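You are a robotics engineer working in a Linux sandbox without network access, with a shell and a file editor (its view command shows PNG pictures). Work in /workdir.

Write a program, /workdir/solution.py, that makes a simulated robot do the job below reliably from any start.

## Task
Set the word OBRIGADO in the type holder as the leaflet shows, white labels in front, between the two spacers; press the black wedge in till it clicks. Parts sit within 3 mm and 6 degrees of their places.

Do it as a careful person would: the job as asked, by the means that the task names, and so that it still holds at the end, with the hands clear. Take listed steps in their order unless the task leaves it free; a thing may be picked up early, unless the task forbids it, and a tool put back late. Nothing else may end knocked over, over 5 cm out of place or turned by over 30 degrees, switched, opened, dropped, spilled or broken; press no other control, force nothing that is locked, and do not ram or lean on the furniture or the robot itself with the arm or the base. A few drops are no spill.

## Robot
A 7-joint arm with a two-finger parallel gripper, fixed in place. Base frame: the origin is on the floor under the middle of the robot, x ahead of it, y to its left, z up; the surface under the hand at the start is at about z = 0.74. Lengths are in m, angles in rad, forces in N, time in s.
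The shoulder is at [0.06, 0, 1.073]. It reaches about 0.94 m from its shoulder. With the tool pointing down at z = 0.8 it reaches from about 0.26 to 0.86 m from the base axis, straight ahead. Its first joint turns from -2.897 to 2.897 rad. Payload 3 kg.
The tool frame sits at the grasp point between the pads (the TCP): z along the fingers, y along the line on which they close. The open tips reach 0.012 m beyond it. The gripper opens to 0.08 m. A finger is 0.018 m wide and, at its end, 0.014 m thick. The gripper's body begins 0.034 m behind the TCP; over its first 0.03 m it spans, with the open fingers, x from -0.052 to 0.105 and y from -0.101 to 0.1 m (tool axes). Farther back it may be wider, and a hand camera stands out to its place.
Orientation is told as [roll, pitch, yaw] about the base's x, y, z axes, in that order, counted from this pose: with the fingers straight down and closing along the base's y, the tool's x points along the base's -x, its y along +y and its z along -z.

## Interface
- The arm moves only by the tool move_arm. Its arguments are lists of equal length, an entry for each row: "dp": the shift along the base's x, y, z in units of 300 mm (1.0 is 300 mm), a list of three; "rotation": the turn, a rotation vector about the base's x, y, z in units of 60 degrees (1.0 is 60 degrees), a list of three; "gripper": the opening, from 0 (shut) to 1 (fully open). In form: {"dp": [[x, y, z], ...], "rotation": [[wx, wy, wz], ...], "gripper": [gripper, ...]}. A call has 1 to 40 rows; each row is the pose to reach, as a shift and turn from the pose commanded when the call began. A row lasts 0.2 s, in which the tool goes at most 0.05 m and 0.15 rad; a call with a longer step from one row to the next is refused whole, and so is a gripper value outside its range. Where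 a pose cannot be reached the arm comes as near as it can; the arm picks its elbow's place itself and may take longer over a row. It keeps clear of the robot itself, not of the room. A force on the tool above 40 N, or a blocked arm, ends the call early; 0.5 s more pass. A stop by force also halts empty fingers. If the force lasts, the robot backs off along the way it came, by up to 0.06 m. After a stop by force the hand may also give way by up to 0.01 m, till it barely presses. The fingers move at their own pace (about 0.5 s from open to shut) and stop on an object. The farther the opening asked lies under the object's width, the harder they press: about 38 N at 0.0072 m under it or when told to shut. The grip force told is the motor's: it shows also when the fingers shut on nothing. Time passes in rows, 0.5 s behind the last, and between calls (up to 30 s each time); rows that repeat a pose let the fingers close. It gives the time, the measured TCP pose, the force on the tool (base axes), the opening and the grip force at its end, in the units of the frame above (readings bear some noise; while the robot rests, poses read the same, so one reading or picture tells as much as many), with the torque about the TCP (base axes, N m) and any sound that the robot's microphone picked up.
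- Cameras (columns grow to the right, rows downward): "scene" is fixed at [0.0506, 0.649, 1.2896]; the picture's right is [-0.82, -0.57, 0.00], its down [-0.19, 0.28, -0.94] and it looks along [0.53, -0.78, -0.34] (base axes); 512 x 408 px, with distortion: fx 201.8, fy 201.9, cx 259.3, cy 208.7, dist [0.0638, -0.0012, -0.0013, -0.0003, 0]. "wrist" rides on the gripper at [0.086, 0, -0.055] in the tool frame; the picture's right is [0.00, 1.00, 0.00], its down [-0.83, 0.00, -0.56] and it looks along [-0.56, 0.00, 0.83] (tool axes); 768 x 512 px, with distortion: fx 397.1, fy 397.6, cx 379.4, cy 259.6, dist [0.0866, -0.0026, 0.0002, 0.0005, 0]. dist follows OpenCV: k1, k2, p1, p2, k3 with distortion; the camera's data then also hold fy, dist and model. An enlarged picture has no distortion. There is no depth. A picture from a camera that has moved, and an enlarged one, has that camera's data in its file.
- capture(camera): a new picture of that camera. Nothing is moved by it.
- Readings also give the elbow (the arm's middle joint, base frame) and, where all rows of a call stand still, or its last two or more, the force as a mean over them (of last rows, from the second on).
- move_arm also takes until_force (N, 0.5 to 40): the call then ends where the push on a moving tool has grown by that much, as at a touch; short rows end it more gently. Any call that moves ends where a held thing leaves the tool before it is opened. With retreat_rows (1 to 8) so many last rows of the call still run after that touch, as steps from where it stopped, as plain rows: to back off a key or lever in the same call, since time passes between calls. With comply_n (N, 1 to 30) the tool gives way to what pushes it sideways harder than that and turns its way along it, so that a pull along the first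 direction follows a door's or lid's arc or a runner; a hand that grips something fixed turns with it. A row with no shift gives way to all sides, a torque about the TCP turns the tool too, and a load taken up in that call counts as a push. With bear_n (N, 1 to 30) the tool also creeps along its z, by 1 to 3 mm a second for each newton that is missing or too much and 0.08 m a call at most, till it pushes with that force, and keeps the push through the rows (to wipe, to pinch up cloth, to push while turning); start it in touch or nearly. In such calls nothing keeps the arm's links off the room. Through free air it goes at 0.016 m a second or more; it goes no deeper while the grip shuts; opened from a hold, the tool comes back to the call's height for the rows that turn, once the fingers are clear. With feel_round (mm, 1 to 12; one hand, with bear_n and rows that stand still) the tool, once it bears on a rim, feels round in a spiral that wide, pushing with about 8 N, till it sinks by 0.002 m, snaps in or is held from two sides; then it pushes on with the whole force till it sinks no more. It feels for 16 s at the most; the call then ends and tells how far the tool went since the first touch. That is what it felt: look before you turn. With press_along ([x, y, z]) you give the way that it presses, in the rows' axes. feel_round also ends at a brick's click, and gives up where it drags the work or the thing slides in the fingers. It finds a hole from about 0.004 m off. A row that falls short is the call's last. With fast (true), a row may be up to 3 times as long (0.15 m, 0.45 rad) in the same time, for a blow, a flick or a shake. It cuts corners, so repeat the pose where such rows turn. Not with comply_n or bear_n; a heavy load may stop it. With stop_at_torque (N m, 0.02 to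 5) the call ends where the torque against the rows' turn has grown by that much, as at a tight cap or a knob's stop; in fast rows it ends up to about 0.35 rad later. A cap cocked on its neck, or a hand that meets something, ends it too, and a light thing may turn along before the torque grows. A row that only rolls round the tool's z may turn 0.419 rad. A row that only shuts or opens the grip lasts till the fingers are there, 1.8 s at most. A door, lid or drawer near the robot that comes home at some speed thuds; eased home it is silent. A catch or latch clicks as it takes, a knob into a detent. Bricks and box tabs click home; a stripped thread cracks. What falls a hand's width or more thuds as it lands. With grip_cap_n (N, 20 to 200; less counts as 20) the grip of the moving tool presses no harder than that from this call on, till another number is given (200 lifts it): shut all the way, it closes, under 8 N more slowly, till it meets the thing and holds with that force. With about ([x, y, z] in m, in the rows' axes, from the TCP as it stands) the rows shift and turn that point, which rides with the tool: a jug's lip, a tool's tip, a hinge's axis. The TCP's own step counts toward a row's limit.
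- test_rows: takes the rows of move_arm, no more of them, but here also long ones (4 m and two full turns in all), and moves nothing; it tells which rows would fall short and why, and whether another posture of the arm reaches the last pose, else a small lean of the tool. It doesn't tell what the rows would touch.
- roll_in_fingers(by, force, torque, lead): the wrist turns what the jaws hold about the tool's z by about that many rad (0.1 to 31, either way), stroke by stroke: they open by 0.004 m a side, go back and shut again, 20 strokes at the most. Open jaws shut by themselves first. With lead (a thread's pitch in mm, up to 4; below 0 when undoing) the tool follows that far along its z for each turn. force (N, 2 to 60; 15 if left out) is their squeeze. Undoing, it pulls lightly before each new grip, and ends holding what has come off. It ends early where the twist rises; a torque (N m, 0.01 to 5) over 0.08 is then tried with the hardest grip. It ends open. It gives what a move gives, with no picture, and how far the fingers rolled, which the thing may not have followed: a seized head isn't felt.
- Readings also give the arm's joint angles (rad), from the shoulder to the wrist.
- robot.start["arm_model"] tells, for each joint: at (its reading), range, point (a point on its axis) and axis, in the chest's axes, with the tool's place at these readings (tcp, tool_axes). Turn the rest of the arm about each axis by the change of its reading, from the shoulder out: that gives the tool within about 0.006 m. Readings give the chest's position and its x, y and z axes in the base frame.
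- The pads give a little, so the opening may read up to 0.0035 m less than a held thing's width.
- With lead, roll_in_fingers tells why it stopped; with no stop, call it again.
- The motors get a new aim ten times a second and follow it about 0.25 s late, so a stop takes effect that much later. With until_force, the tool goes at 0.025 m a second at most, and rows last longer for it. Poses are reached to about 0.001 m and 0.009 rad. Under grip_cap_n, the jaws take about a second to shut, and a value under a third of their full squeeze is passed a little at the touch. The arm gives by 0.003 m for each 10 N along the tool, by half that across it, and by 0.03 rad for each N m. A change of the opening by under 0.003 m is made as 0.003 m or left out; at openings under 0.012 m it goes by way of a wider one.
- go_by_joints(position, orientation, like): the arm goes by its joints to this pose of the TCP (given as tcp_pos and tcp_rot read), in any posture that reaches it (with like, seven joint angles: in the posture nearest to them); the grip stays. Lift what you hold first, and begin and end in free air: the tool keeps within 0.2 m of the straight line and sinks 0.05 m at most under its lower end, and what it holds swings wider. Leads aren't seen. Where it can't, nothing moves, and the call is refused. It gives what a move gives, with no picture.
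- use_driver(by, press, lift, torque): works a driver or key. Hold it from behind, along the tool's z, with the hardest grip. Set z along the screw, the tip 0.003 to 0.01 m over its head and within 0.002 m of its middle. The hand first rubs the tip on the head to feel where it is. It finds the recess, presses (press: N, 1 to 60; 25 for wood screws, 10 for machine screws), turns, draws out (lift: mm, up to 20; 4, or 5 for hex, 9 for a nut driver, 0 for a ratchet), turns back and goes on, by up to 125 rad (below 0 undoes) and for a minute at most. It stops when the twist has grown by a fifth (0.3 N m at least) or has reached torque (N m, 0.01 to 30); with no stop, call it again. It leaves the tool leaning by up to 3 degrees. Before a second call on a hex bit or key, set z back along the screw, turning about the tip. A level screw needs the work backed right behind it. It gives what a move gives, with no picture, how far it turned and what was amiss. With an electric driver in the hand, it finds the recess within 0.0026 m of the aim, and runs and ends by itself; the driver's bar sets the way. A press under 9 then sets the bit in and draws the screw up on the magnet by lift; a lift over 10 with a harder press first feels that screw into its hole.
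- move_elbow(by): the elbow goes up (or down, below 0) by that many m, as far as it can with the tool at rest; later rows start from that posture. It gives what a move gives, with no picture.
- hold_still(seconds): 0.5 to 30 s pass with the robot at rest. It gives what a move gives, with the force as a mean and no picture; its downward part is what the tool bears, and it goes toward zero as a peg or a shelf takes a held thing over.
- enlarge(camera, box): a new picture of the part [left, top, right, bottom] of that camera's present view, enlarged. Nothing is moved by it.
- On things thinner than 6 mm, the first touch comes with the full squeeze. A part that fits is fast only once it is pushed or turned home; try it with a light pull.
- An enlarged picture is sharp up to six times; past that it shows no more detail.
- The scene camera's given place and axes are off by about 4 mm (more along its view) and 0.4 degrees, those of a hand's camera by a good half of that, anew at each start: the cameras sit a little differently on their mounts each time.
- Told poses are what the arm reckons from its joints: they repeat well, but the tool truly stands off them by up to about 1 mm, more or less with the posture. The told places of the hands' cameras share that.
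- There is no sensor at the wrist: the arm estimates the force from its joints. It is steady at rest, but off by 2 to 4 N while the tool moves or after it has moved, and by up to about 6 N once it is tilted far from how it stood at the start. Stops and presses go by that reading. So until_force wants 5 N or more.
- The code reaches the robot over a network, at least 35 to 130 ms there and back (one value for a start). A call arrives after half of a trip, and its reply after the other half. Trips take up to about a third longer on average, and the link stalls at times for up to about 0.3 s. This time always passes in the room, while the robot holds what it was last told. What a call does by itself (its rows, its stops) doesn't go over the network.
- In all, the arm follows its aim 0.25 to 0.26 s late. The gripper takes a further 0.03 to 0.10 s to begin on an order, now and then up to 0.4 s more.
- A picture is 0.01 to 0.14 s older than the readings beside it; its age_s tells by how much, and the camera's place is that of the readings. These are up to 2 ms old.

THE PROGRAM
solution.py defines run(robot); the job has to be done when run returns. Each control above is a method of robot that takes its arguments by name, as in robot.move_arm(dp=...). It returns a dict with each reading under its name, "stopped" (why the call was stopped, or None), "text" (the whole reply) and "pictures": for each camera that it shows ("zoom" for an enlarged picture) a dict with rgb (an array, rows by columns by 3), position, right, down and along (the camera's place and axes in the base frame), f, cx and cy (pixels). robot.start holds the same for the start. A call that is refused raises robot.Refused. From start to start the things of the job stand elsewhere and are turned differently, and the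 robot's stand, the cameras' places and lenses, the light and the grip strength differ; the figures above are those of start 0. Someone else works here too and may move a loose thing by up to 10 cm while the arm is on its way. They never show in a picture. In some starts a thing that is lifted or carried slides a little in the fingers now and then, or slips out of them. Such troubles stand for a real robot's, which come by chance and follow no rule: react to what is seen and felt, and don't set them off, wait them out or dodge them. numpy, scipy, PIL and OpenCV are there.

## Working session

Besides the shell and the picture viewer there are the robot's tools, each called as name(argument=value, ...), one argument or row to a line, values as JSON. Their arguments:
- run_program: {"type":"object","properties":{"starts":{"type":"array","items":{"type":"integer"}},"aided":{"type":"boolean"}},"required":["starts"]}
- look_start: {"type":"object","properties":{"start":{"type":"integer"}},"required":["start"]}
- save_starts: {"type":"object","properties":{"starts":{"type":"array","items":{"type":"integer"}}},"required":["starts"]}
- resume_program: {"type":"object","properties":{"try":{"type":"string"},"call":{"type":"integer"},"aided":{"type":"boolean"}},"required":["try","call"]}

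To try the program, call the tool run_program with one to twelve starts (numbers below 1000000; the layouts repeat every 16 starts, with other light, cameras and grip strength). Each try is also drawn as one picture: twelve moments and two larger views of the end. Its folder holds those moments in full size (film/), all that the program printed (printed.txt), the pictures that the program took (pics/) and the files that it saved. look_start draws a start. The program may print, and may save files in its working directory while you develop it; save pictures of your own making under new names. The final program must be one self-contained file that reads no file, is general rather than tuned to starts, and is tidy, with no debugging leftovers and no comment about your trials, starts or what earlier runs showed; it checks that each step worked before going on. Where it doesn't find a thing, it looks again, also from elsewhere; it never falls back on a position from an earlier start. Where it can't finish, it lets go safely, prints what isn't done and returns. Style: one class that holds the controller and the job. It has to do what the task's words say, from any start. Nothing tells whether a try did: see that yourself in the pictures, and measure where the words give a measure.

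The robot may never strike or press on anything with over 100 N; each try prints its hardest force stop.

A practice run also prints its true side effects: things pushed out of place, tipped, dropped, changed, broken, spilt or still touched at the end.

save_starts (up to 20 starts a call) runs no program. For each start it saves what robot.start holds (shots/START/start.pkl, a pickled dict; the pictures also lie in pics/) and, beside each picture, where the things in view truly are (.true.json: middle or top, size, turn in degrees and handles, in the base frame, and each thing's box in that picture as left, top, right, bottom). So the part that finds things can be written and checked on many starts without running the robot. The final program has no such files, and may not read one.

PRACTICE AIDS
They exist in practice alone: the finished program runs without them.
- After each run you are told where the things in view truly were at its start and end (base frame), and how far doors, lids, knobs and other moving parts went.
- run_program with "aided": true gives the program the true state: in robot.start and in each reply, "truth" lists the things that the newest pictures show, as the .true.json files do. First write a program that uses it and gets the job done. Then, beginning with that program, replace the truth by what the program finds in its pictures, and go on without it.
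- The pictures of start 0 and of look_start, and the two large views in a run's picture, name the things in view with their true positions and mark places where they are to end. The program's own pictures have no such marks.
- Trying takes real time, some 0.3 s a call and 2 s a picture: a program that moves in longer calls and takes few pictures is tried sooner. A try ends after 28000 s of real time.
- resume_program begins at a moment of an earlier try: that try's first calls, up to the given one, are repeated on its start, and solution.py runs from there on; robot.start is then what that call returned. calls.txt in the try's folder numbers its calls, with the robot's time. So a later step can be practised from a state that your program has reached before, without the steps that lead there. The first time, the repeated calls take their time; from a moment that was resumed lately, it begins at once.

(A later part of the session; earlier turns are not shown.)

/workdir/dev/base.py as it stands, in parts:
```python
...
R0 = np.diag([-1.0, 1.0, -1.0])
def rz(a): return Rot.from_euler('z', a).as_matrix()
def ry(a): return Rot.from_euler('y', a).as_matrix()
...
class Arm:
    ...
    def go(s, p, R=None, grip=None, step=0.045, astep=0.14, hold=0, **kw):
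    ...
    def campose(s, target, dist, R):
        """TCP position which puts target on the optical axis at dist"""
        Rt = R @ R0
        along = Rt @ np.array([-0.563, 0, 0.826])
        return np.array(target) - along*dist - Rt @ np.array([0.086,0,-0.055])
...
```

run_program(
  starts=[0],
  aided=true,
)

```text
start 0: the program ran to its end; ended at 11 s after 22 calls; force stops 0; side effects: none; picture: runs/002_start0/film.png
truly, at the start (base frame, m): type spacer middle [0.536, 0.317, 0.749], turned -74.0 degrees; letter o type middle [0.763, -0.021, 0.76], turned -76.0 degrees; letter b type middle [0.745, 0.342, 0.76], turned -92.0 degrees; letter r type middle [0.709, -0.035, 0.76], turned -76.0 degrees; letter i type middle [0.687, 0.296, 0.76], turned -92.0 degrees; letter g type middle [0.689, 0.345, 0.76], turned -92.0 degrees; letter a type middle [0.747, 0.391, 0.76], turned -92.0 degrees; letter d type middle [0.743, 0.293, 0.76], turned -92.0 degrees; letter o type middle [0.774, -0.069, 0.76], turned -76.0 degrees; type spacer middle [0.625, 0.341, 0.749], turned 91.0 degrees; type wedge middle [0.729, 0.15, 0.748], turned 51.0 degrees; letter p type middle [0.697, 0.013, 0.76], turned -76.0 degrees
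truly, at the end (base frame, m): type spacer middle [0.536, 0.317, 0.749], turned -74.0 degrees; letter o type middle [0.763, -0.021, 0.76], turned -76.0 degrees; letter b type middle [0.745, 0.342, 0.76], turned -92.0 degrees; letter r type middle [0.709, -0.035, 0.76], turned -76.0 degrees; letter i type middle [0.687, 0.296, 0.76], turned -92.0 degrees; letter g type middle [0.689, 0.345, 0.76], turned -92.0 degrees; letter a type middle [0.747, 0.391, 0.76], turned -92.0 degrees; letter d type middle [0.743, 0.293, 0.76], turned -92.0 degrees; letter o type middle [0.774, -0.069, 0.76], turned -76.0 degrees; type spacer middle [0.625, 0.341, 0.749], turned 91.0 degrees; type wedge middle [0.729, 0.15, 0.748], turned 51.0 degrees; letter l type middle [0.751, 0.026, 0.76], turned -76.0 degrees; letter p type middle [0.697, 0.013, 0.76], turned -76.0 degrees; dark type rack middle [0.736, -0.028, 0.745], turned -76.0 degrees; type leaflet middle [0.93, 0.106, 0.873], turned -91.0 degrees; light type rack middle [0.717, 0.343, 0.745], turned -92.0 degrees
0.193, 0.265], 'yaw': -91.0, 'tilt': 0, 'foot_top_z': [0.74, 1.005]}]
go [0.7137 0.15   0.8437] -> [0.7133, 0.1503, 0.8445] [-0.004, -0.002, -0.007] F [0.2, -0.6, -0.8] w 0.0799 0.1 None t 11.1 []
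[{'name': 'type spacer', 'centre': [0.536, 0.317, 0.749], 'size': [0.014, 0.02, 0.019], 'yaw': -74.0, 'tilt': 0, 'foot_top_z': [0.74, 0.759]}, {'name': 'letter o type', 'centre': [0.763, -0.021, 0.76], 'size': [0.018, 0.02, 0.023], 'yaw': -76.0, 'tilt': 0, 'foot_top_z': [0.748, 0.771]}, {'name': 'letter b type', 'centre': [0.745, 0.342, 0.76], 'size': [0.015, 0.02, 0.023], 'yaw': -92.0, 'tilt': 0, 'foot_top_z': [0.748, 0.771]}, {'name': 'letter r type', 'centre': [0.709, -0.035, 0.76], 'size': [0.015, 0.02, 0.023], 'yaw': -76.0, 'tilt': 0, 'foot_top_z': [0.748, 0.771]}, {'name': 'letter i type', 'centre': [0.687, 0.296, 0.76], 'size': [0.011, 0.02, 0.023], 'yaw': -92.0, 'tilt': 0, 'foot_top_z': [0.748, 0.771]}, {'name': 'letter g type', 'centre': [0.689, 0.345, 0.76], 'size': [0.017, 0.02, 0.023], 'yaw': -92.0, 'tilt': 0, 'foot_top_z': [0.748, 0.771]}, {'name': 'letter a type', 'centre': [0.747, 0.391, 0.76], 'size': [0.019, 0.02, 0.023], 'yaw': -92.0, 'tilt': 0, 'foot_top_z': [0.748, 0.771]}, {'name': 'letter d type', 'centre': [0.743, 0.293, 0.76], 'size': [0.016, 0.02, 0.023], 'yaw': -92.0, 'tilt': 0, 'foot_top_z': [0.748, 0.771]}, {'name': 'letter o type', 'centre': [0.774, -0.069, 0.76], 'size': [0.018, 0.02, 0.023], 'yaw': -76.0, 'tilt': 0, 'foot_top_z': [0.748, 0.771]}, {'name': 'type spacer', 'centre': [0.625, 0.341, 0.749], 'size': [0.014, 0.02, 0.019], 'yaw': 91.0, 'tilt': 0, 'foot_top_z': [0.74, 0.759]}, {'name': 'type wedge', 'centre': [0.729, 0.15, 0.748], 'size': [0.016, 0.02, 0.032], 'yaw': 51.0, 'tilt': 90, 'foot_top_z': [0.74, 0.756]}, {'name': 'letter l type', 'centre': [0.751, 0.026, 0.76], 'size': [0.012, 0.02, 0.023], 'yaw': -76.0, 'tilt': 0, 'foot_top_z': [0.748, 0.771]}, {'name': 'letter p type', 'centre': [0.697, 0.013, 0.76], 'size': [0.014, 0.02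, 0.023], 'yaw': -76.0, 'tilt': 0, 'foot_top_z': [0.748, 0.771]}, {'name': 'dark type rack', 'centre': [0.736, -0.028, 0.745], 'size': [0.144, 0.104, 0.011], 'yaw': -76.0, 'tilt': 0, 'foot_top_z': [0.74, 0.751]}, {'name': 'type leaflet', 'centre': [0.93, 0.106, 0.873], 'size': [0.42, 0.193, 0.265], 'yaw': -91.0, 'tilt': 0, 'foot_top_z': [0.74, 1.005]}, {'name': 'light type rack', 'centre': [0.717, 0.343, 0.745], 'size': [0.144, 0.104, 0.011], 'yaw': -92.0, 'tilt': 0, 'foot_top_z': [0.74, 0.751]}]
```

```bash
cd /workdir && ls -R runs/002_start0 | head -70; grep -v "^\[{" runs/002_start0/printed.txt | cut -c1-600; cat runs/002_start0/calls.txt | cut -c1-200
```

```text
runs/002_start0:
calls.txt
film
film.png
holder.pkl
holder2.pkl
leaf.pkl
pics
printed.txt
rackd.pkl
rackl.pkl
solution.py
wedge.pkl

runs/002_start0/film:
00_0s.png
01_0s.png
02_5s.png
03_5s.png
04_5s.png
05_5s.png
06_11s.png
07_11s.png
08_11s.png
09_11s.png
10_11s.png
11_11s.png

runs/002_start0/pics:
000_scene.json
000_scene.png
000_wrist.json
000_wrist.png
002_wrist.json
002_wrist.png
003_zoom.json
003_zoom.png
004_zoom.json
004_zoom.png
005_zoom.json
005_zoom.png
006_zoom.json
006_zoom.png
007_zoom.json
007_zoom.png
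009_wrist.json
009_wrist.png
010_zoom.json
010_zoom.png
013_wrist.json
013_wrist.png
014_zoom.json
014_zoom.png
016_wrist.json
016_wrist.png
017_zoom.json
017_zoom.png
019_wrist.json
019_wrist.png
020_zoom.json
020_zoom.png
023_wrist.json
023_wrist.png
024_zoom.json
024_zoom.png
go [0.62 0.15 1.05] -> [0.6194, 0.1507, 1.0507] [0.002, -0.445, -0.005] F [-1.4, -0.6, -0.6] w 0.0799 0.1 None t 1.6 []
time: 1.6
tcp_pos: [0.6194, 0.1507, 1.0507]
tcp_rot: [0.002, -0.445, -0.005]
ft_force: [-1.4, -0.6, -0.6]
ft_torque: [0.32, -0.1, 0.01]
grip_width: 0.0799
gripper_force: 0.1
joint angles: [0.14, -0.04, 0.127, 2.321, -0.258, 0.44, 0.483]
elbow: [0.1271, 0.0202, 1.392]
joints allow a turn about the tool's z of: [1.571, -4.014]
chest position: [-0.0002, 0.0, 1.073]
chest axes: [[1.0, 0.0, 0.0001], [0.0, 1.0, 0.0], [-0.0001, 0.0, 1.0]]
taken
1.52 times; it has an f, cx and cy of its own {'position': array([0.5191, 0.1501, 1.0629]), 'right': array([0.0045, 1.    , 0.005 ]), 'down': array([ 0.5016, -0.0066,  0.865 ]), 'along': array([ 0.8651, -0.0014, -0.5016]), 'f': 604.4, 'cx': 377.9, 'cy': 261.2, 'age_s': 0.143, 'rgb': (512, 768, 3)}
3.04 times; it has an f, cx and cy of its own {'position': array([0.5191, 0.15  , 1.0629]), 'right': array([0.0044, 1.    , 0.0053]), 'down': array([ 0.5009, -0.0068,  0.8654]), 'along': array([ 0.8654, -0.0012, -0.5009]), 'f': 1206.2, 'cx': 536.0, 'cy': 478.7, 'age_s': 0.133, 'rgb': (512, 768, 3)}
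3.05 times; it has an f, cx and cy of its own {'position': array([0.5191, 0.1502, 1.0629]), 'right': array([0.0046, 1.    , 0.0052]), 'down': array([ 0.5004, -0.0069,  0.8657]), 'along': array([ 0.8657, -0.0014, -0.5005]), 'f': 1213.0, 'cx': -53.5, 'cy': 480.2, 'age_s': 0.136, 'rgb': (512, 768, 3)}
3.04 times; it has an f, cx and cy of its own {'position': array([0.5191, 0.1501, 1.0628]), 'right': array([0.0046, 1.    , 0.0053]), 'down': array([ 0.5003, -0.007 ,  0.8658]), 'along': array([ 0.8658, -0.0013, -0.5003]), 'f': 1206.2, 'cx': 536.0, 'cy': 30.8, 'age_s': 0.139, 'rgb': (512, 768, 3)}
3.06 times; it has an f, cx and cy of its own {'position': array([0.519 , 0.1501, 1.0628]), 'right': array([0.0046, 1.    , 0.0053]), 'down': array([ 0.5002, -0.007 ,  0.8658]), 'along': array([ 0.8658, -0.0013, -0.5002]), 'f': 1213.6, 'cx': -53.7, 'cy': 29.2, 'age_s': 0.118, 'rgb': (512, 768, 3)}
go [0.6034 0.14   0.8802] -> [0.6037, 0.1391, 0.8802] [0.002, -0.001, 0.007] F [-0.6, -0.2, -0.7] w 0.0799 0.1 None t 3.4 []
go [0.6701 0.14   0.8761] -> [0.6696, 0.1405, 0.8764] [-0.001, 0.592, 0.0] F [-2.4, 1.7, -1.0] w 0.0799 0.0 None t 5.1 []
go [0.6997 0.34   0.8637] -> [0.7012, 0.3392, 0.863] [-0.002, 0.005, -0.007] F [-0.1, -0.8, -0.7] w 0.0799 0.0 None t 6.8 []
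go [ 0.7197 -0.03    0.8637] -> [0.7192, -0.0299, 0.8634] [0.0, -0.002, 0.007] F [0.0, 0.6, -1.0] w 0.0799 0.1 None t 9.4 []
go [0.7137 0.15   0.8437] -> [0.7133, 0.1503, 0.8445] [-0.004, -0.002, -0.007] F [0.2, -0.6, -0.8] w 0.0799 0.1 None t 11.1 []
1 1.6 s move_arm
2 1.6 s capture
3 1.7 s enlarge
4 1.8 s enlarge
5 1.9 s enlarge
6 1.9 s enlarge
7 2.0 s enlarge
8 3.4 s move_arm
9 3.4 s capture
10 3.5 s enlarge
11 5.1 s move_arm
12 5.2 s capture
13 5.2 s enlarge
14 6.8 s move_arm
15 6.9 s capture
16 7.0 s enlarge
17 9.4 s move_arm
18 9.5 s capture
19 9.6 s enlarge
20 11.1 s move_arm
21 11.2 s capture
22 11.3 s enlarge
```

View /workdir/runs/002_start0/film.png

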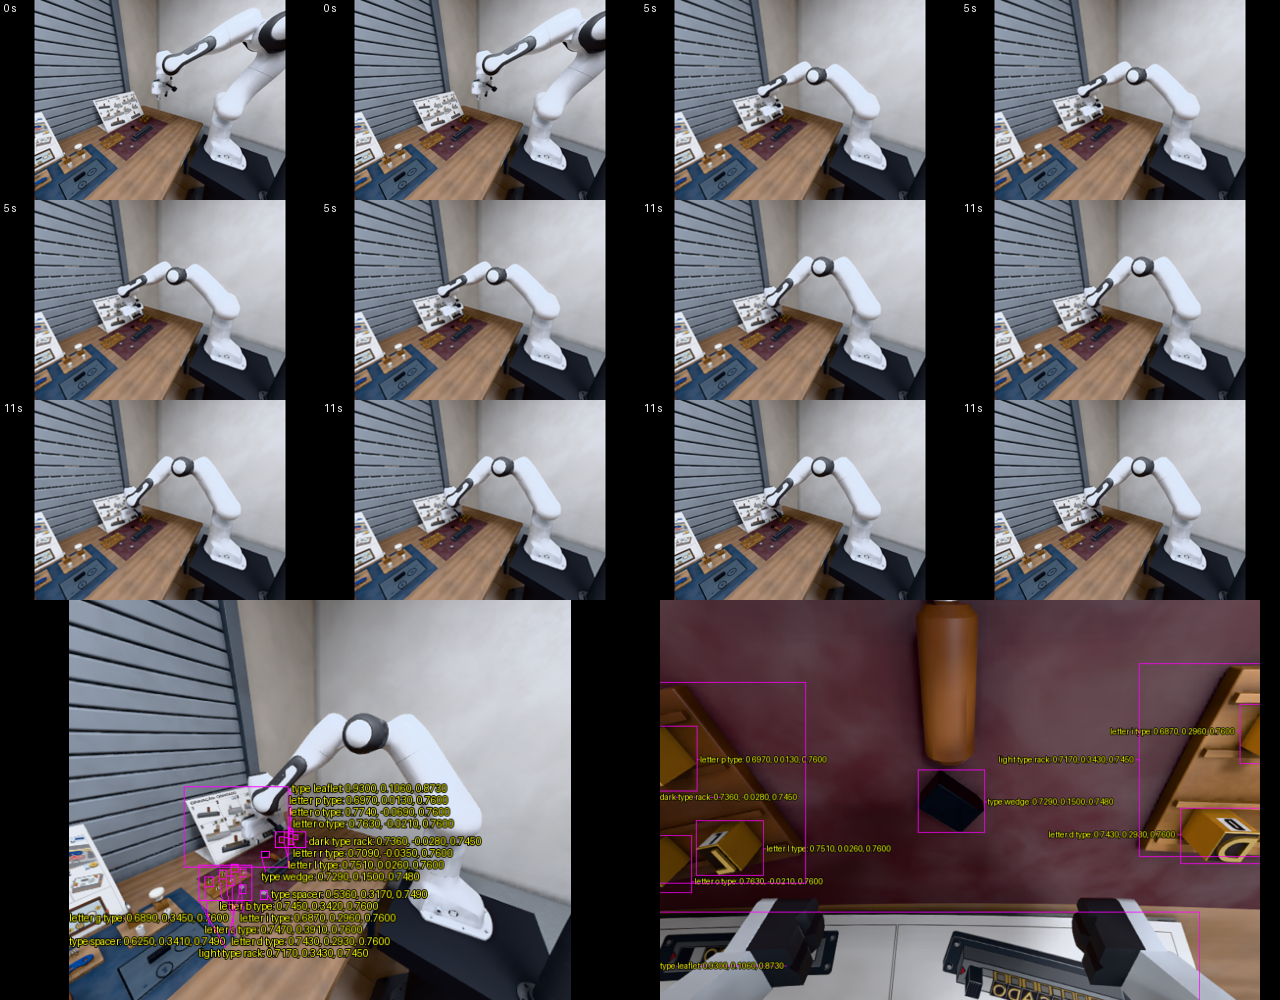

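```bash
cd /workdir && python3 -c "
import cv2,numpy as np
p='runs/002_start0/pics/'
r=lambda n: cv2.rotate(cv2.imread(p+n+'.png'),cv2.ROTATE_180)
cv2.imwrite('view/a.png',np.vstack([np.hstack([r('007_zoom'),r('006_zoom')]),np.hstack([r('005_zoom'),r('004_zoom')])]))
cv2.imwrite('view/b.png',r('002_wrist'))
"
```

```text
(no output)
```

View /workdir/view/a.png

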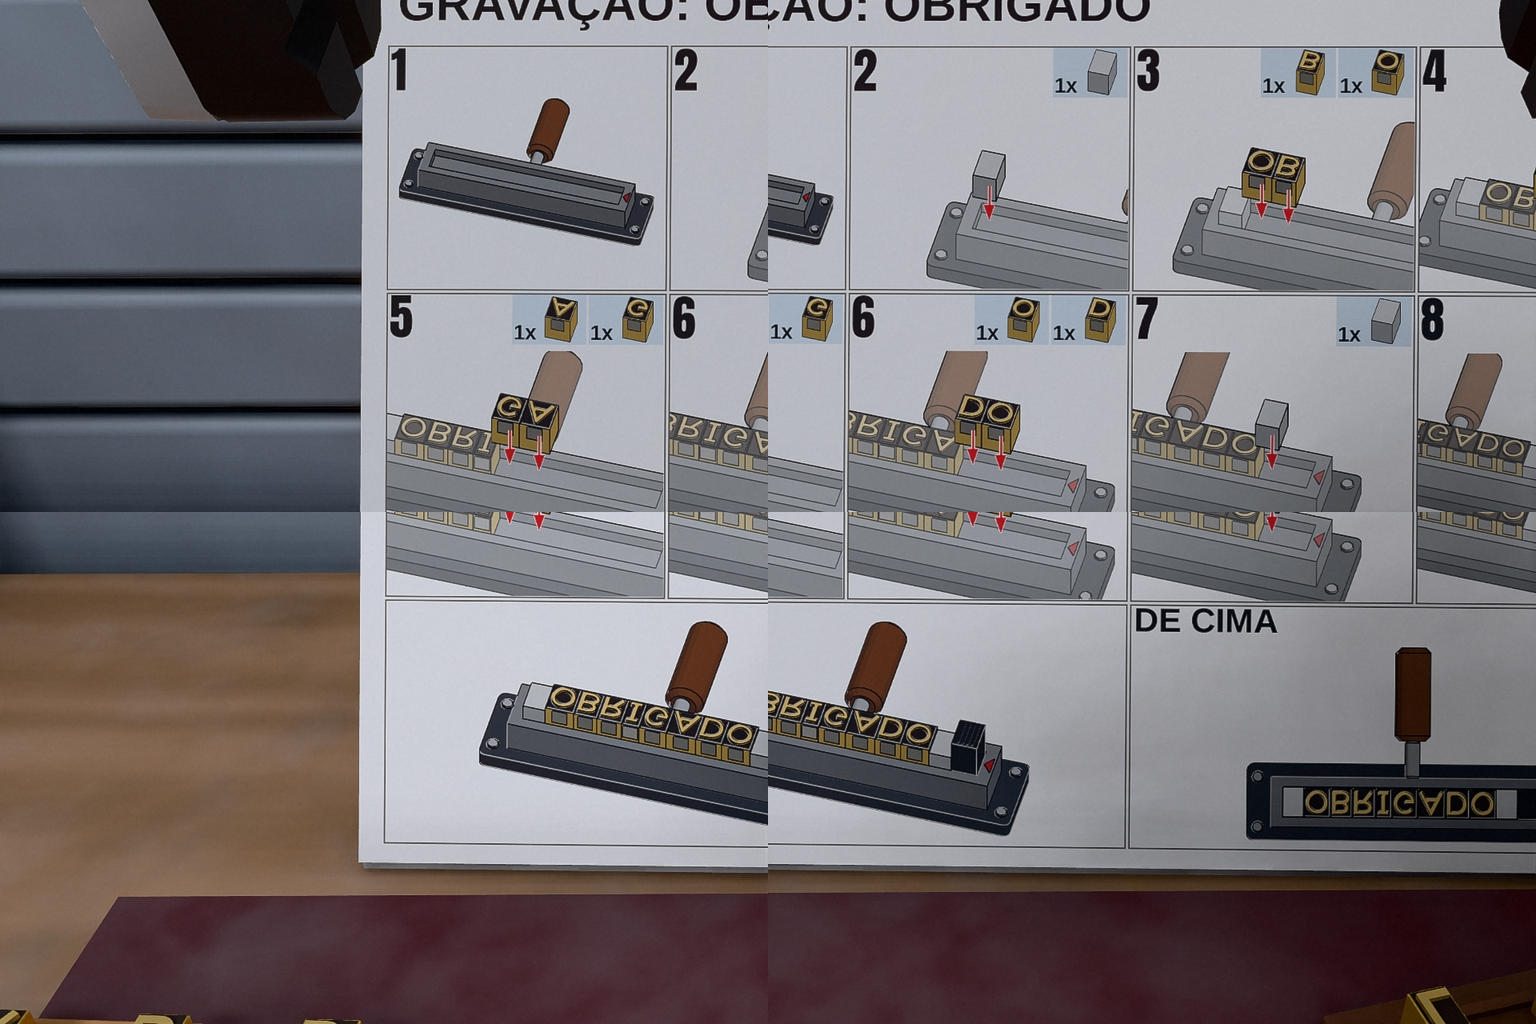

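View /workdir/view/b.png

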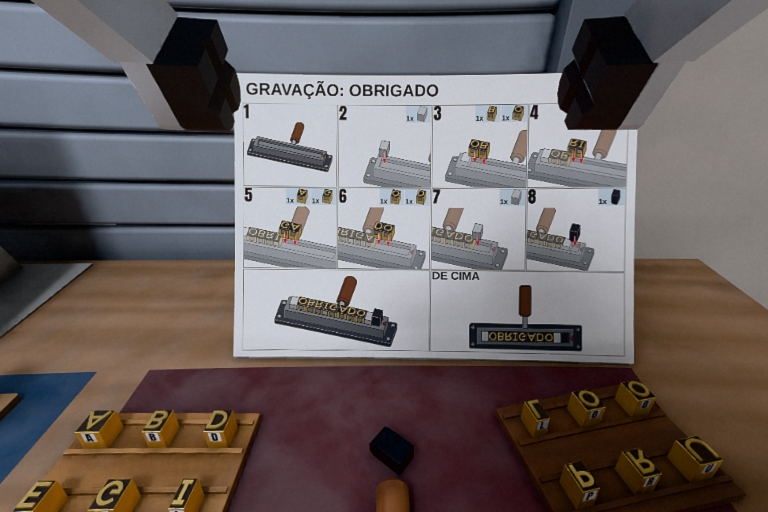

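```bash
cd /workdir && python3 -c "
import cv2,numpy as np
p='runs/002_start0/pics/'
r=lambda n: cv2.rotate(cv2.imread(p+n+'.png'),cv2.ROTATE_180)
cv2.imwrite('view/a.png',np.vstack([np.hstack([r('009_wrist'),r('013_wrist')]),np.hstack([r('016_wrist'),r('019_wrist')])]))
cv2.imwrite('view/b.png',np.vstack([np.hstack([r('010_zoom'),r('014_zoom')]),np.hstack([r('017_zoom'),r('024_zoom')])]))
"
```

```text
(no output)
```

View /workdir/view/a.png

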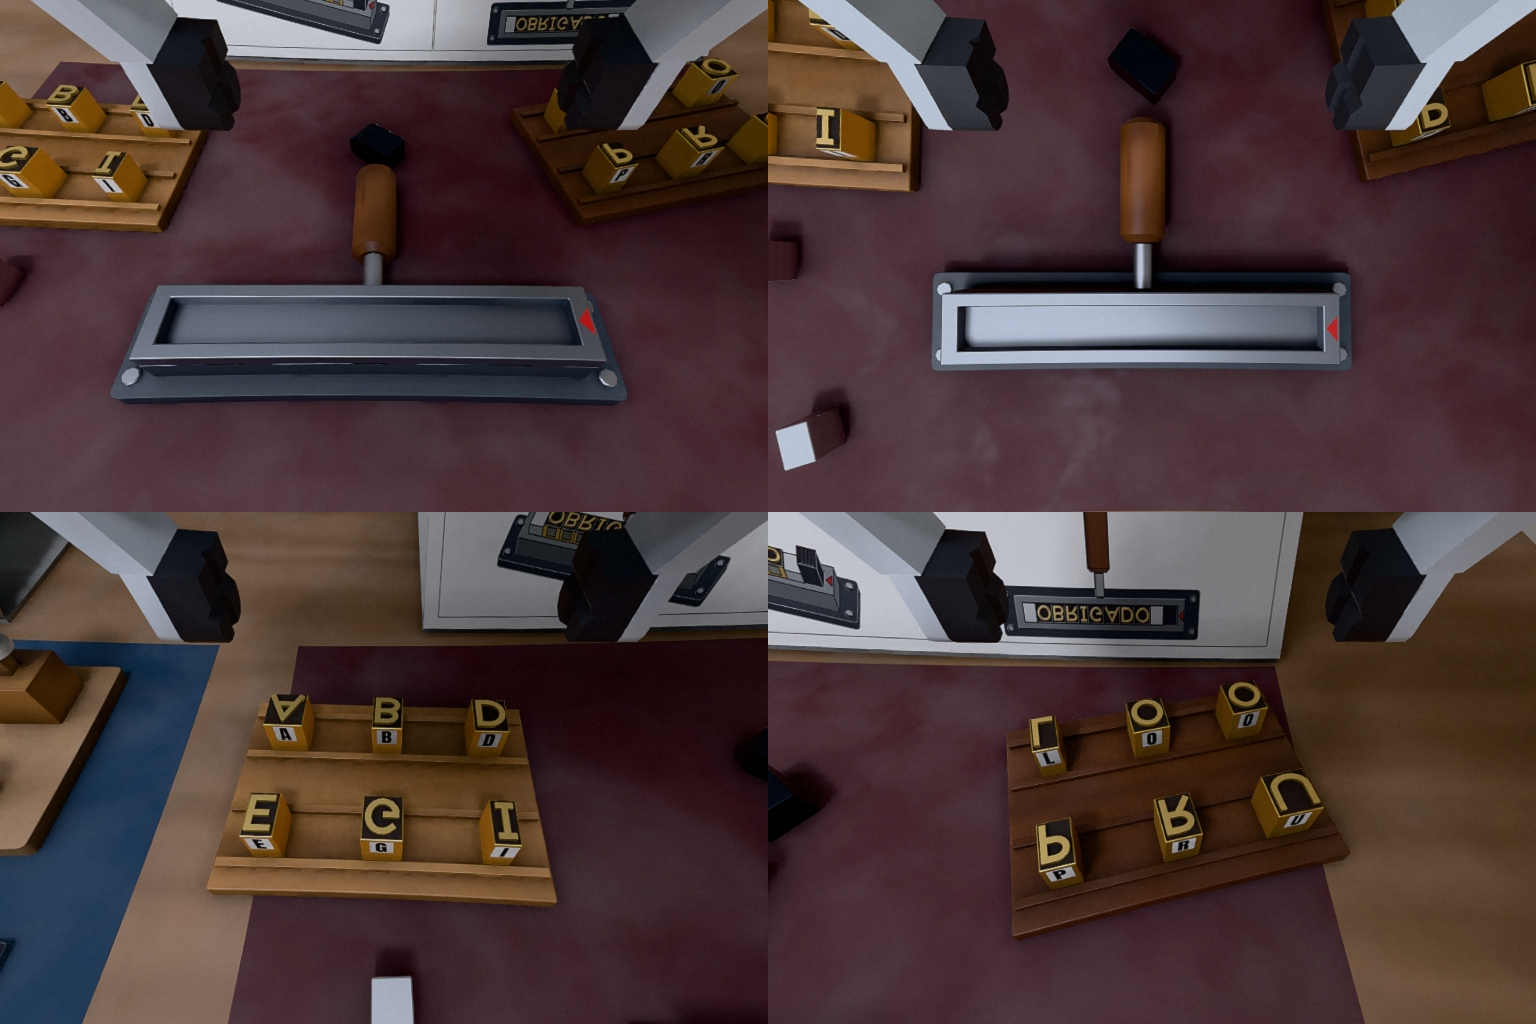

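View /workdir/view/b.png

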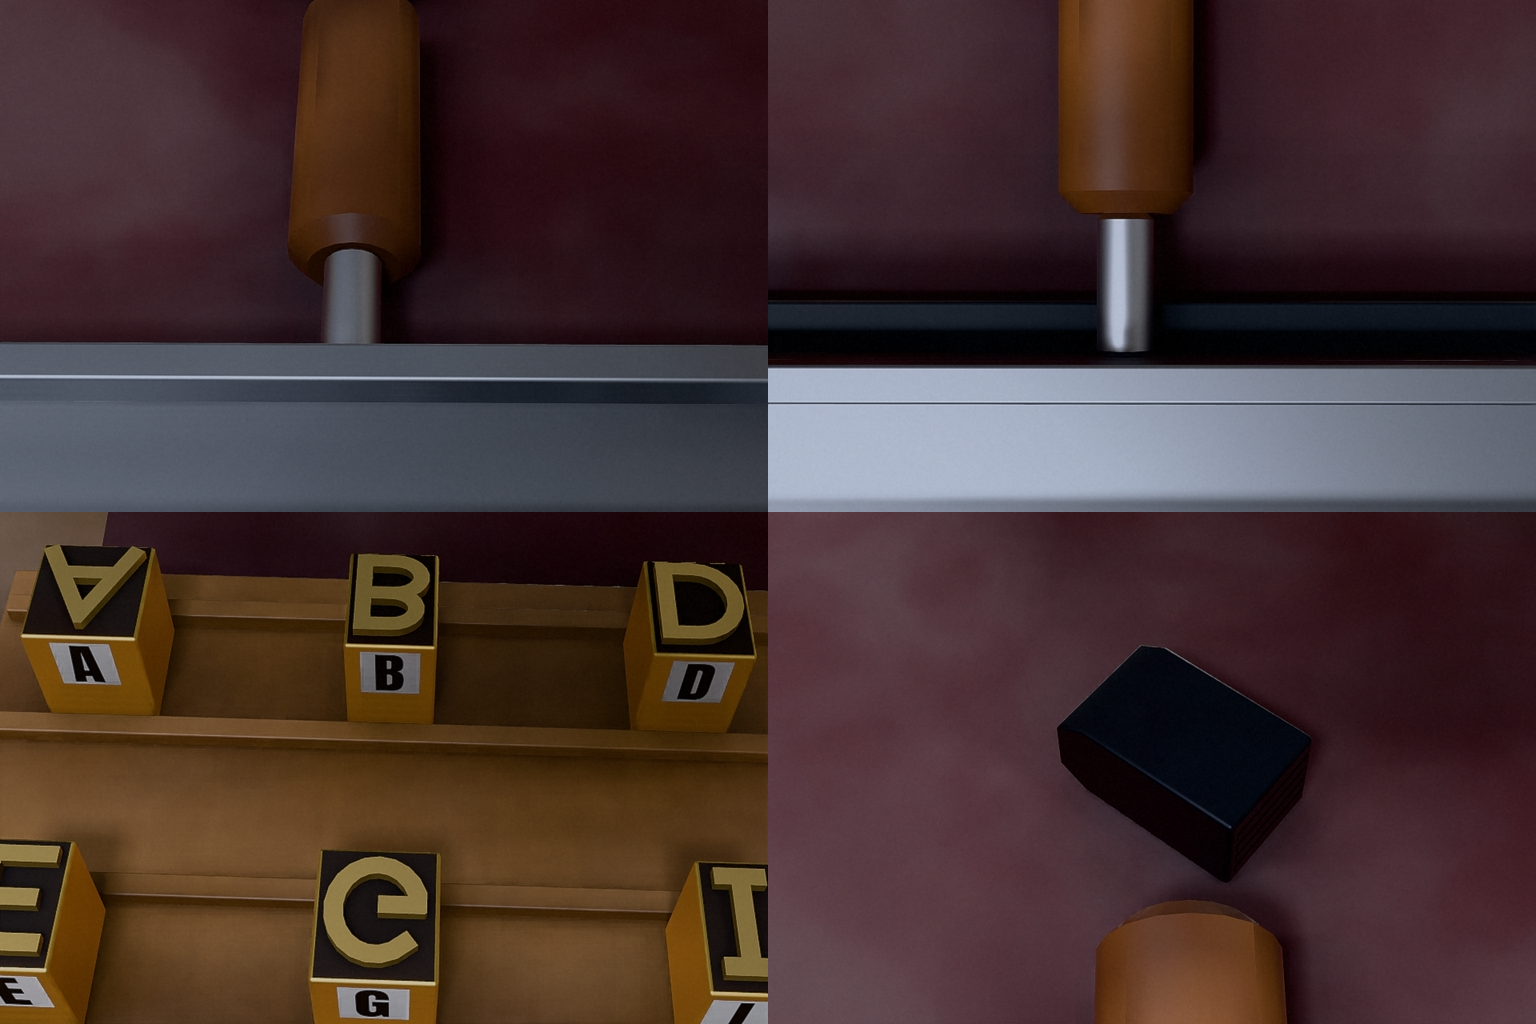

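```bash
cd /workdir && cat dev/base.py > solution.py; cat >> solution.py <<'EOF'
def proj(c,P):
    d=np.array(P)-c['position']; z=d@c['along']
    x,y=d@c['right']/z,d@c['down']/z; r2=x*x+y*y; k=1+c['dist'][0]*r2+c['dist'][1]*r2*r2
    return np.array([c['f']*x*k+c['cx'],c['f']*y*k+c['cy']])
def run(robot):
    a = Arm(robot)
    sc=robot.start['pictures']['scene']
    shots=[]
    def zoom(cam,c,P,w):
        u,v=proj(c,P); W,H=c['rgb'].shape[1::-1]; h=w*H/W
        l=int(np.clip(u-w/2,0,W-w)); t=int(np.clip(v-h/2,0,H-h))
        return robot.enlarge(camera=cam, box=[l,t,int(l+w),int(t+h)])
    P=np.array([0.30,0.36,1.2])
    for yaw in (0.6,0.6+np.pi/2,0.6+np.pi):
        a.go(P,rz(yaw),grip=0.3,hold=2)
        c=zoom('scene',sc,P+[0,0,0.07],170); shots.append(('hand',a.last,c))
    a.go([0.5,0.15,1.0],rz(np.pi/2),grip=1)
    # small moves
    for d in (0,0,0.0002,0.0002,0.0002,0.0002,-0.0002,-0.0002,-0.0002,-0.0002,0.0005,0.0005,-0.0005,-0.0005,0.001,-0.001):
        l=robot.move_arm(dp=[[d/0.3,d/0.3,d/0.3]],rotation=[[0,0,0]],gripper=[1]); a.last=l
        print(d,l['tcp_pos'],l['tcp_rot'],l['ft_force'],l['time'])
    for i in range(3):
        l=robot.hold_still(seconds=0.5); a.last=l
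        print('still',l['tcp_pos'],l['tcp_rot'],l['ft_force'],l['time'])
    H=np.array([0.625,0.14,0.765])
    for t,d,R in ((H,0.2,rz(np.pi/2)),(H+[0,0.08,0],0.15,rz(np.pi/2)),(H-[0,0.08,0],0.15,rz(np.pi/2)),(H,0.25,rz(np.pi/2)@ry(0.5)),(H,0.2,ry(0.598)),(H,0.2,ry(0)),(H,0.2,ry(-0.3)),(H-[0,0.08,0],0.15,ry(0.2)),(H+[0,0.08,0],0.15,ry(0.2)),(H,0.2,rz(-np.pi/2)),(H-[0,0.08,0],0.15,rz(-np.pi/2))):
        a.go(a.campose(t,d,R),R,hold=2)
        c = robot.capture(camera='wrist'); shots.append(('holder',a.last,c))
        if d<0.16:
            z=zoom('wrist',c['pictures']['wrist'],t,200); shots.append(('hz',a.last,z))
    W=np.array([0.729,0.15,0.748])
    for R in (rz(-0.6),ry(0.3),rz(0.9)):
        a.go(a.campose(W,0.17,R),R,hold=2)
        z=zoom('wrist',c['pictures']['wrist']|{'position':a.p+R@R0@[0.086,0,-0.055],'right':R@R0@[0,1,0],'down':R@R0@[-0.826,0,-0.563],'along':R@R0@[-0.563,0,0.826]},W,170); shots.append(('wedge',a.last,z))
    pickle.dump(shots,open('shots.pkl','wb'))
EOF
```

```text
(no output)
```

run_program(
  starts=[0],
)

```text
start 0: the program ran to its end; ended at 59 s after 59 calls; force stops 0; side effects: none; picture: runs/003_start0/film.png
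truly, at the start (base frame, m): type spacer middle [0.536, 0.317, 0.749], turned -74.0 degrees; letter o type middle [0.763, -0.021, 0.76], turned -76.0 degrees; letter b type middle [0.745, 0.342, 0.76], turned -92.0 degrees; letter r type middle [0.709, -0.035, 0.76], turned -76.0 degrees; letter i type middle [0.687, 0.296, 0.76], turned -92.0 degrees; letter g type middle [0.689, 0.345, 0.76], turned -92.0 degrees; letter a type middle [0.747, 0.391, 0.76], turned -92.0 degrees; letter d type middle [0.743, 0.293, 0.76], turned -92.0 degrees; letter o type middle [0.774, -0.069, 0.76], turned -76.0 degrees; type spacer middle [0.625, 0.341, 0.749], turned 91.0 degrees; type wedge middle [0.729, 0.15, 0.748], turned 51.0 degrees; letter p type middle [0.697, 0.013, 0.76], turned -76.0 degrees
truly, at the end (base frame, m): type spacer middle [0.536, 0.317, 0.749], turned -74.0 degrees; letter o type middle [0.763, -0.021, 0.76], turned -76.0 degrees; letter b type middle [0.745, 0.342, 0.76], turned -92.0 degrees; letter r type middle [0.709, -0.035, 0.76], turned -76.0 degrees; letter i type middle [0.687, 0.296, 0.76], turned -92.0 degrees; letter g type middle [0.689, 0.345, 0.76], turned -92.0 degrees; letter a type middle [0.747, 0.391, 0.76], turned -92.0 degrees; letter d type middle [0.743, 0.293, 0.76], turned -92.0 degrees; letter o type middle [0.774, -0.069, 0.76], turned -76.0 degrees; type spacer middle [0.625, 0.341, 0.749], turned 91.0 degrees; type wedge middle [0.729, 0.15, 0.748], turned 51.0 degrees; letter l type middle [0.751, 0.026, 0.76], turned -76.0 degrees; letter p type middle [0.697, 0.013, 0.76], turned -76.0 degrees; dark type rack middle [0.736, -0.028, 0.745], turned -76.0 degrees; type leaflet middle [0.93, 0.106, 0.873], turned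 -91.0 degrees; light type rack middle [0.717, 0.343, 0.745], turned -92.0 degrees
20.2
-0.0002 [0.4994, 0.1501, 1.0004] [0.002, 0.004, 1.573] [-0.4, 0.1, -0.8] 21.0
0.0005 [0.5005, 0.1507, 1.0012] [0.002, 0.004, 1.573] [-0.6, 0.2, -0.7] 21.8
0.0005 [0.5009, 0.151, 1.0009] [0.002, 0.004, 1.573] [-0.7, 0.6, -0.3] 22.5
-0.0005 [0.5002, 0.1506, 1.0009] [0.002, 0.004, 1.573] [-0.1, 0.3, -0.3] 23.3
-0.0005 [0.5002, 0.1506, 1.0009] [0.002, 0.004, 1.573] [0.0, 0.3, -0.3] 24.1
0.001 [0.5012, 0.1512, 1.0019] [0.002, 0.004, 1.573] [-1.2, 0.3, -1.1] 24.8
-0.001 [0.4994, 0.15, 1.0007] [0.002, 0.004, 1.573] [0.0, 1.1, 0.6] 25.6
still [0.4995, 0.1501, 1.0007] [0.002, 0.004, 1.573] [0.0, 1.0, 0.4] 26.6
still [0.4995, 0.1501, 1.0007] [0.002, 0.004, 1.573] [-0.1, 1.1, 0.5] 27.7
still [0.4995, 0.1501, 1.0007] [0.002, 0.004, 1.573] [0.0, 1.1, 0.5] 28.8
go [0.625  0.1134 0.8752] -> [0.6254, 0.1131, 0.8742] [-0.002, 0.0, 1.572] F [-0.3, -0.1, 0.3] w 0.0799 0.1 None t 30.7 []
go [0.625  0.2216 0.8339] -> [0.6247, 0.2219, 0.8343] [-0.002, 0.0, 1.572] F [-1.8, 0.8, -0.3] w 0.0799 0.2 None t 32.4 []
go [0.625  0.0616 0.8339] -> [0.6244, 0.0621, 0.8342] [-0.002, -0.002, 1.572] F [0.0, 0.3, -1.3] w 0.0799 0.1 None t 34.3 []
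go [0.625  0.1646 0.9242] -> [0.6252, 0.164, 0.925] [-0.002, 0.497, 1.564] F [1.5, 0.4, -0.3] w 0.0799 0.0 None t 36.2 []
go [0.6651 0.14   0.8711] -> [0.6655, 0.1401, 0.8702] [0.0, 0.604, -0.002] F [-0.1, 1.5, 0.1] w 0.0799 0.1 None t 39.6 []
go [0.5984 0.14   0.8752] -> [0.5982, 0.1399, 0.8753] [0.002, -0.003, 0.004] F [0.0, -0.8, -0.6] w 0.0799 0.1 None t 41.7 []
go [0.567  0.14   0.8624] -> [0.5674, 0.1398, 0.8623] [-0.003, -0.302, 0.002] F [0.3, -0.4, -0.6] w 0.0799 0.0 None t 43.3 []
go [0.6402 0.06   0.8322] -> [0.6394, 0.0602, 0.8321] [0.002, 0.202, -0.003] F [-0.7, 0.3, 0.1] w 0.0799 0.0 None t 45.2 []
go [0.6402 0.22   0.8322] -> [0.6404, 0.2206, 0.8325] [-0.002, 0.202, 0.002] F [-0.1, 0.1, -2.2] w 0.0799 0.1 None t 47.1 []
go [0.625  0.1666 0.8752] -> [0.6258, 0.1662, 0.8755] [0.002, 0.0, -1.573] F [-0.9, -0.7, -1.6] w 0.0799 0.0 None t 50.6 []
go [0.625  0.0584 0.8339] -> [0.6244, 0.058, 0.8337] [0.002, 0.0, -1.573] F [-0.7, 1.1, -0.6] w 0.0799 0.0 None t 52.2 []
go [0.721  0.1555 0.8334] -> [0.7209, 0.1563, 0.8334] [-0.004, -0.004, -0.594] F [-0.9, 0.0, -0.6] w 0.0799 0.1 None t 54.8 []
go [0.745  0.15   0.8325] -> [0.7451, 0.1495, 0.8319] [0.002, 0.298, -0.004] F [-0.7, 0.8, -1.7] w 0.0799 0.0 None t 56.8 []
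go [0.723  0.1424 0.8334] -> [0.7231, 0.1425, 0.8336] [-0.005, 0.0, 0.904] F [-0.6, -0.5, -1.0] w 0.0799 0.0 None t 59.2 []
```

```bash
cd /workdir && head -24 runs/003_start0/printed.txt | cut -c1-200; python3 -c "
import cv2,numpy as np,pickle
S=pickle.load(open('runs/003_start0/shots.pkl','rb'))
g=lambda s: list(s[2]['pictures'].values())[0]['rgb'][...,::-1]
h=[g(s) for s in S if s[0]=='hand']
print([x.shape for x in h])
cv2.imwrite('view/a.png',np.hstack(h))
w=[(255*(g(s)/255.)**0.45).astype(np.uint8) for s in S if s[0]=='wedge']
z=[g(s) for s in S if s[0]=='hz']
cv2.imwrite('view/b.png',np.vstack([np.hstack(w[:2]),np.hstack([w[2],z[1]])]))
"
```

```text
go [0.3  0.36 1.2 ] -> [0.2997, 0.3604, 1.2001] [0.004, 0.0, 0.6] F [-0.3, -0.4, 0.1] w 0.0244 0.0 None t 2.6 []
go [0.3  0.36 1.2 ] -> [0.3005, 0.3603, 1.1997] [-0.002, 0.004, 2.168] F [-0.8, 0.5, -0.9] w 0.0244 0.1 None t 6.0 []
go [0.3  0.36 1.2 ] -> [0.3002, 0.3594, 1.2001] [-0.002, -0.005, -2.541] F [-0.8, 0.7, -1.1] w 0.0244 0.1 None t 9.4 []
go [0.5  0.15 1.  ] -> [0.4994, 0.1498, 1.0001] [0.002, 0.004, 1.571] F [-0.9, -0.1, -1.2] w 0.0799 0.0 None t 13.4 []
0 [0.4993, 0.1499, 1.0002] [0.002, 0.004, 1.573] [-1.0, -0.2, -1.2] 14.1
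0 [0.4993, 0.15, 1.0003] [0.002, 0.004, 1.573] [-0.9, -0.2, -1.2] 14.9
0.0002 [0.4993, 0.15, 1.0002] [0.002, 0.004, 1.573] [-0.9, -0.2, -1.3] 15.7
0.0002 [0.5001, 0.1508, 1.0004] [0.002, 0.004, 1.573] [-0.8, -0.5, -1.6] 16.4
0.0002 [0.5001, 0.1507, 1.0004] [0.002, 0.004, 1.573] [-0.9, -0.5, -1.6] 17.2
0.0002 [0.5002, 0.1505, 1.0014] [0.002, 0.004, 1.573] [-0.3, -0.5, -1.1] 17.9
-0.0002 [0.5002, 0.1505, 1.0013] [0.002, 0.004, 1.573] [-0.4, -0.4, -1.1] 18.7
-0.0002 [0.5003, 0.1506, 1.0005] [0.002, 0.004, 1.573] [-0.1, -0.5, -1.0] 19.5
-0.0002 [0.5003, 0.1506, 1.0006] [0.002, 0.004, 1.573] [-0.1, -0.5, -0.9] 20.2
-0.0002 [0.4994, 0.1501, 1.0004] [0.002, 0.004, 1.573] [-0.4, 0.1, -0.8] 21.0
0.0005 [0.5005, 0.1507, 1.0012] [0.002, 0.004, 1.573] [-0.6, 0.2, -0.7] 21.8
0.0005 [0.5009, 0.151, 1.0009] [0.002, 0.004, 1.573] [-0.7, 0.6, -0.3] 22.5
-0.0005 [0.5002, 0.1506, 1.0009] [0.002, 0.004, 1.573] [-0.1, 0.3, -0.3] 23.3
-0.0005 [0.5002, 0.1506, 1.0009] [0.002, 0.004, 1.573] [0.0, 0.3, -0.3] 24.1
0.001 [0.5012, 0.1512, 1.0019] [0.002, 0.004, 1.573] [-1.2, 0.3, -1.1] 24.8
-0.001 [0.4994, 0.15, 1.0007] [0.002, 0.004, 1.573] [0.0, 1.1, 0.6] 25.6
still [0.4995, 0.1501, 1.0007] [0.002, 0.004, 1.573] [0.0, 1.0, 0.4] 26.6
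still [0.4995, 0.1501, 1.0007] [0.002, 0.004, 1.573] [-0.1, 1.1, 0.5] 27.7
still [0.4995, 0.1501, 1.0007] [0.002, 0.004, 1.573] [0.0, 1.1, 0.5] 28.8
go [0.625  0.1134 0.8752] -> [0.6254, 0.1131, 0.8742] [-0.002, 0.0, 1.572] F [-0.3, -0.1, 0.3] w 0.0799 0.1 None t 30.7 []
[(410, 512, 3), (410, 512, 3), (410, 512, 3)]
```

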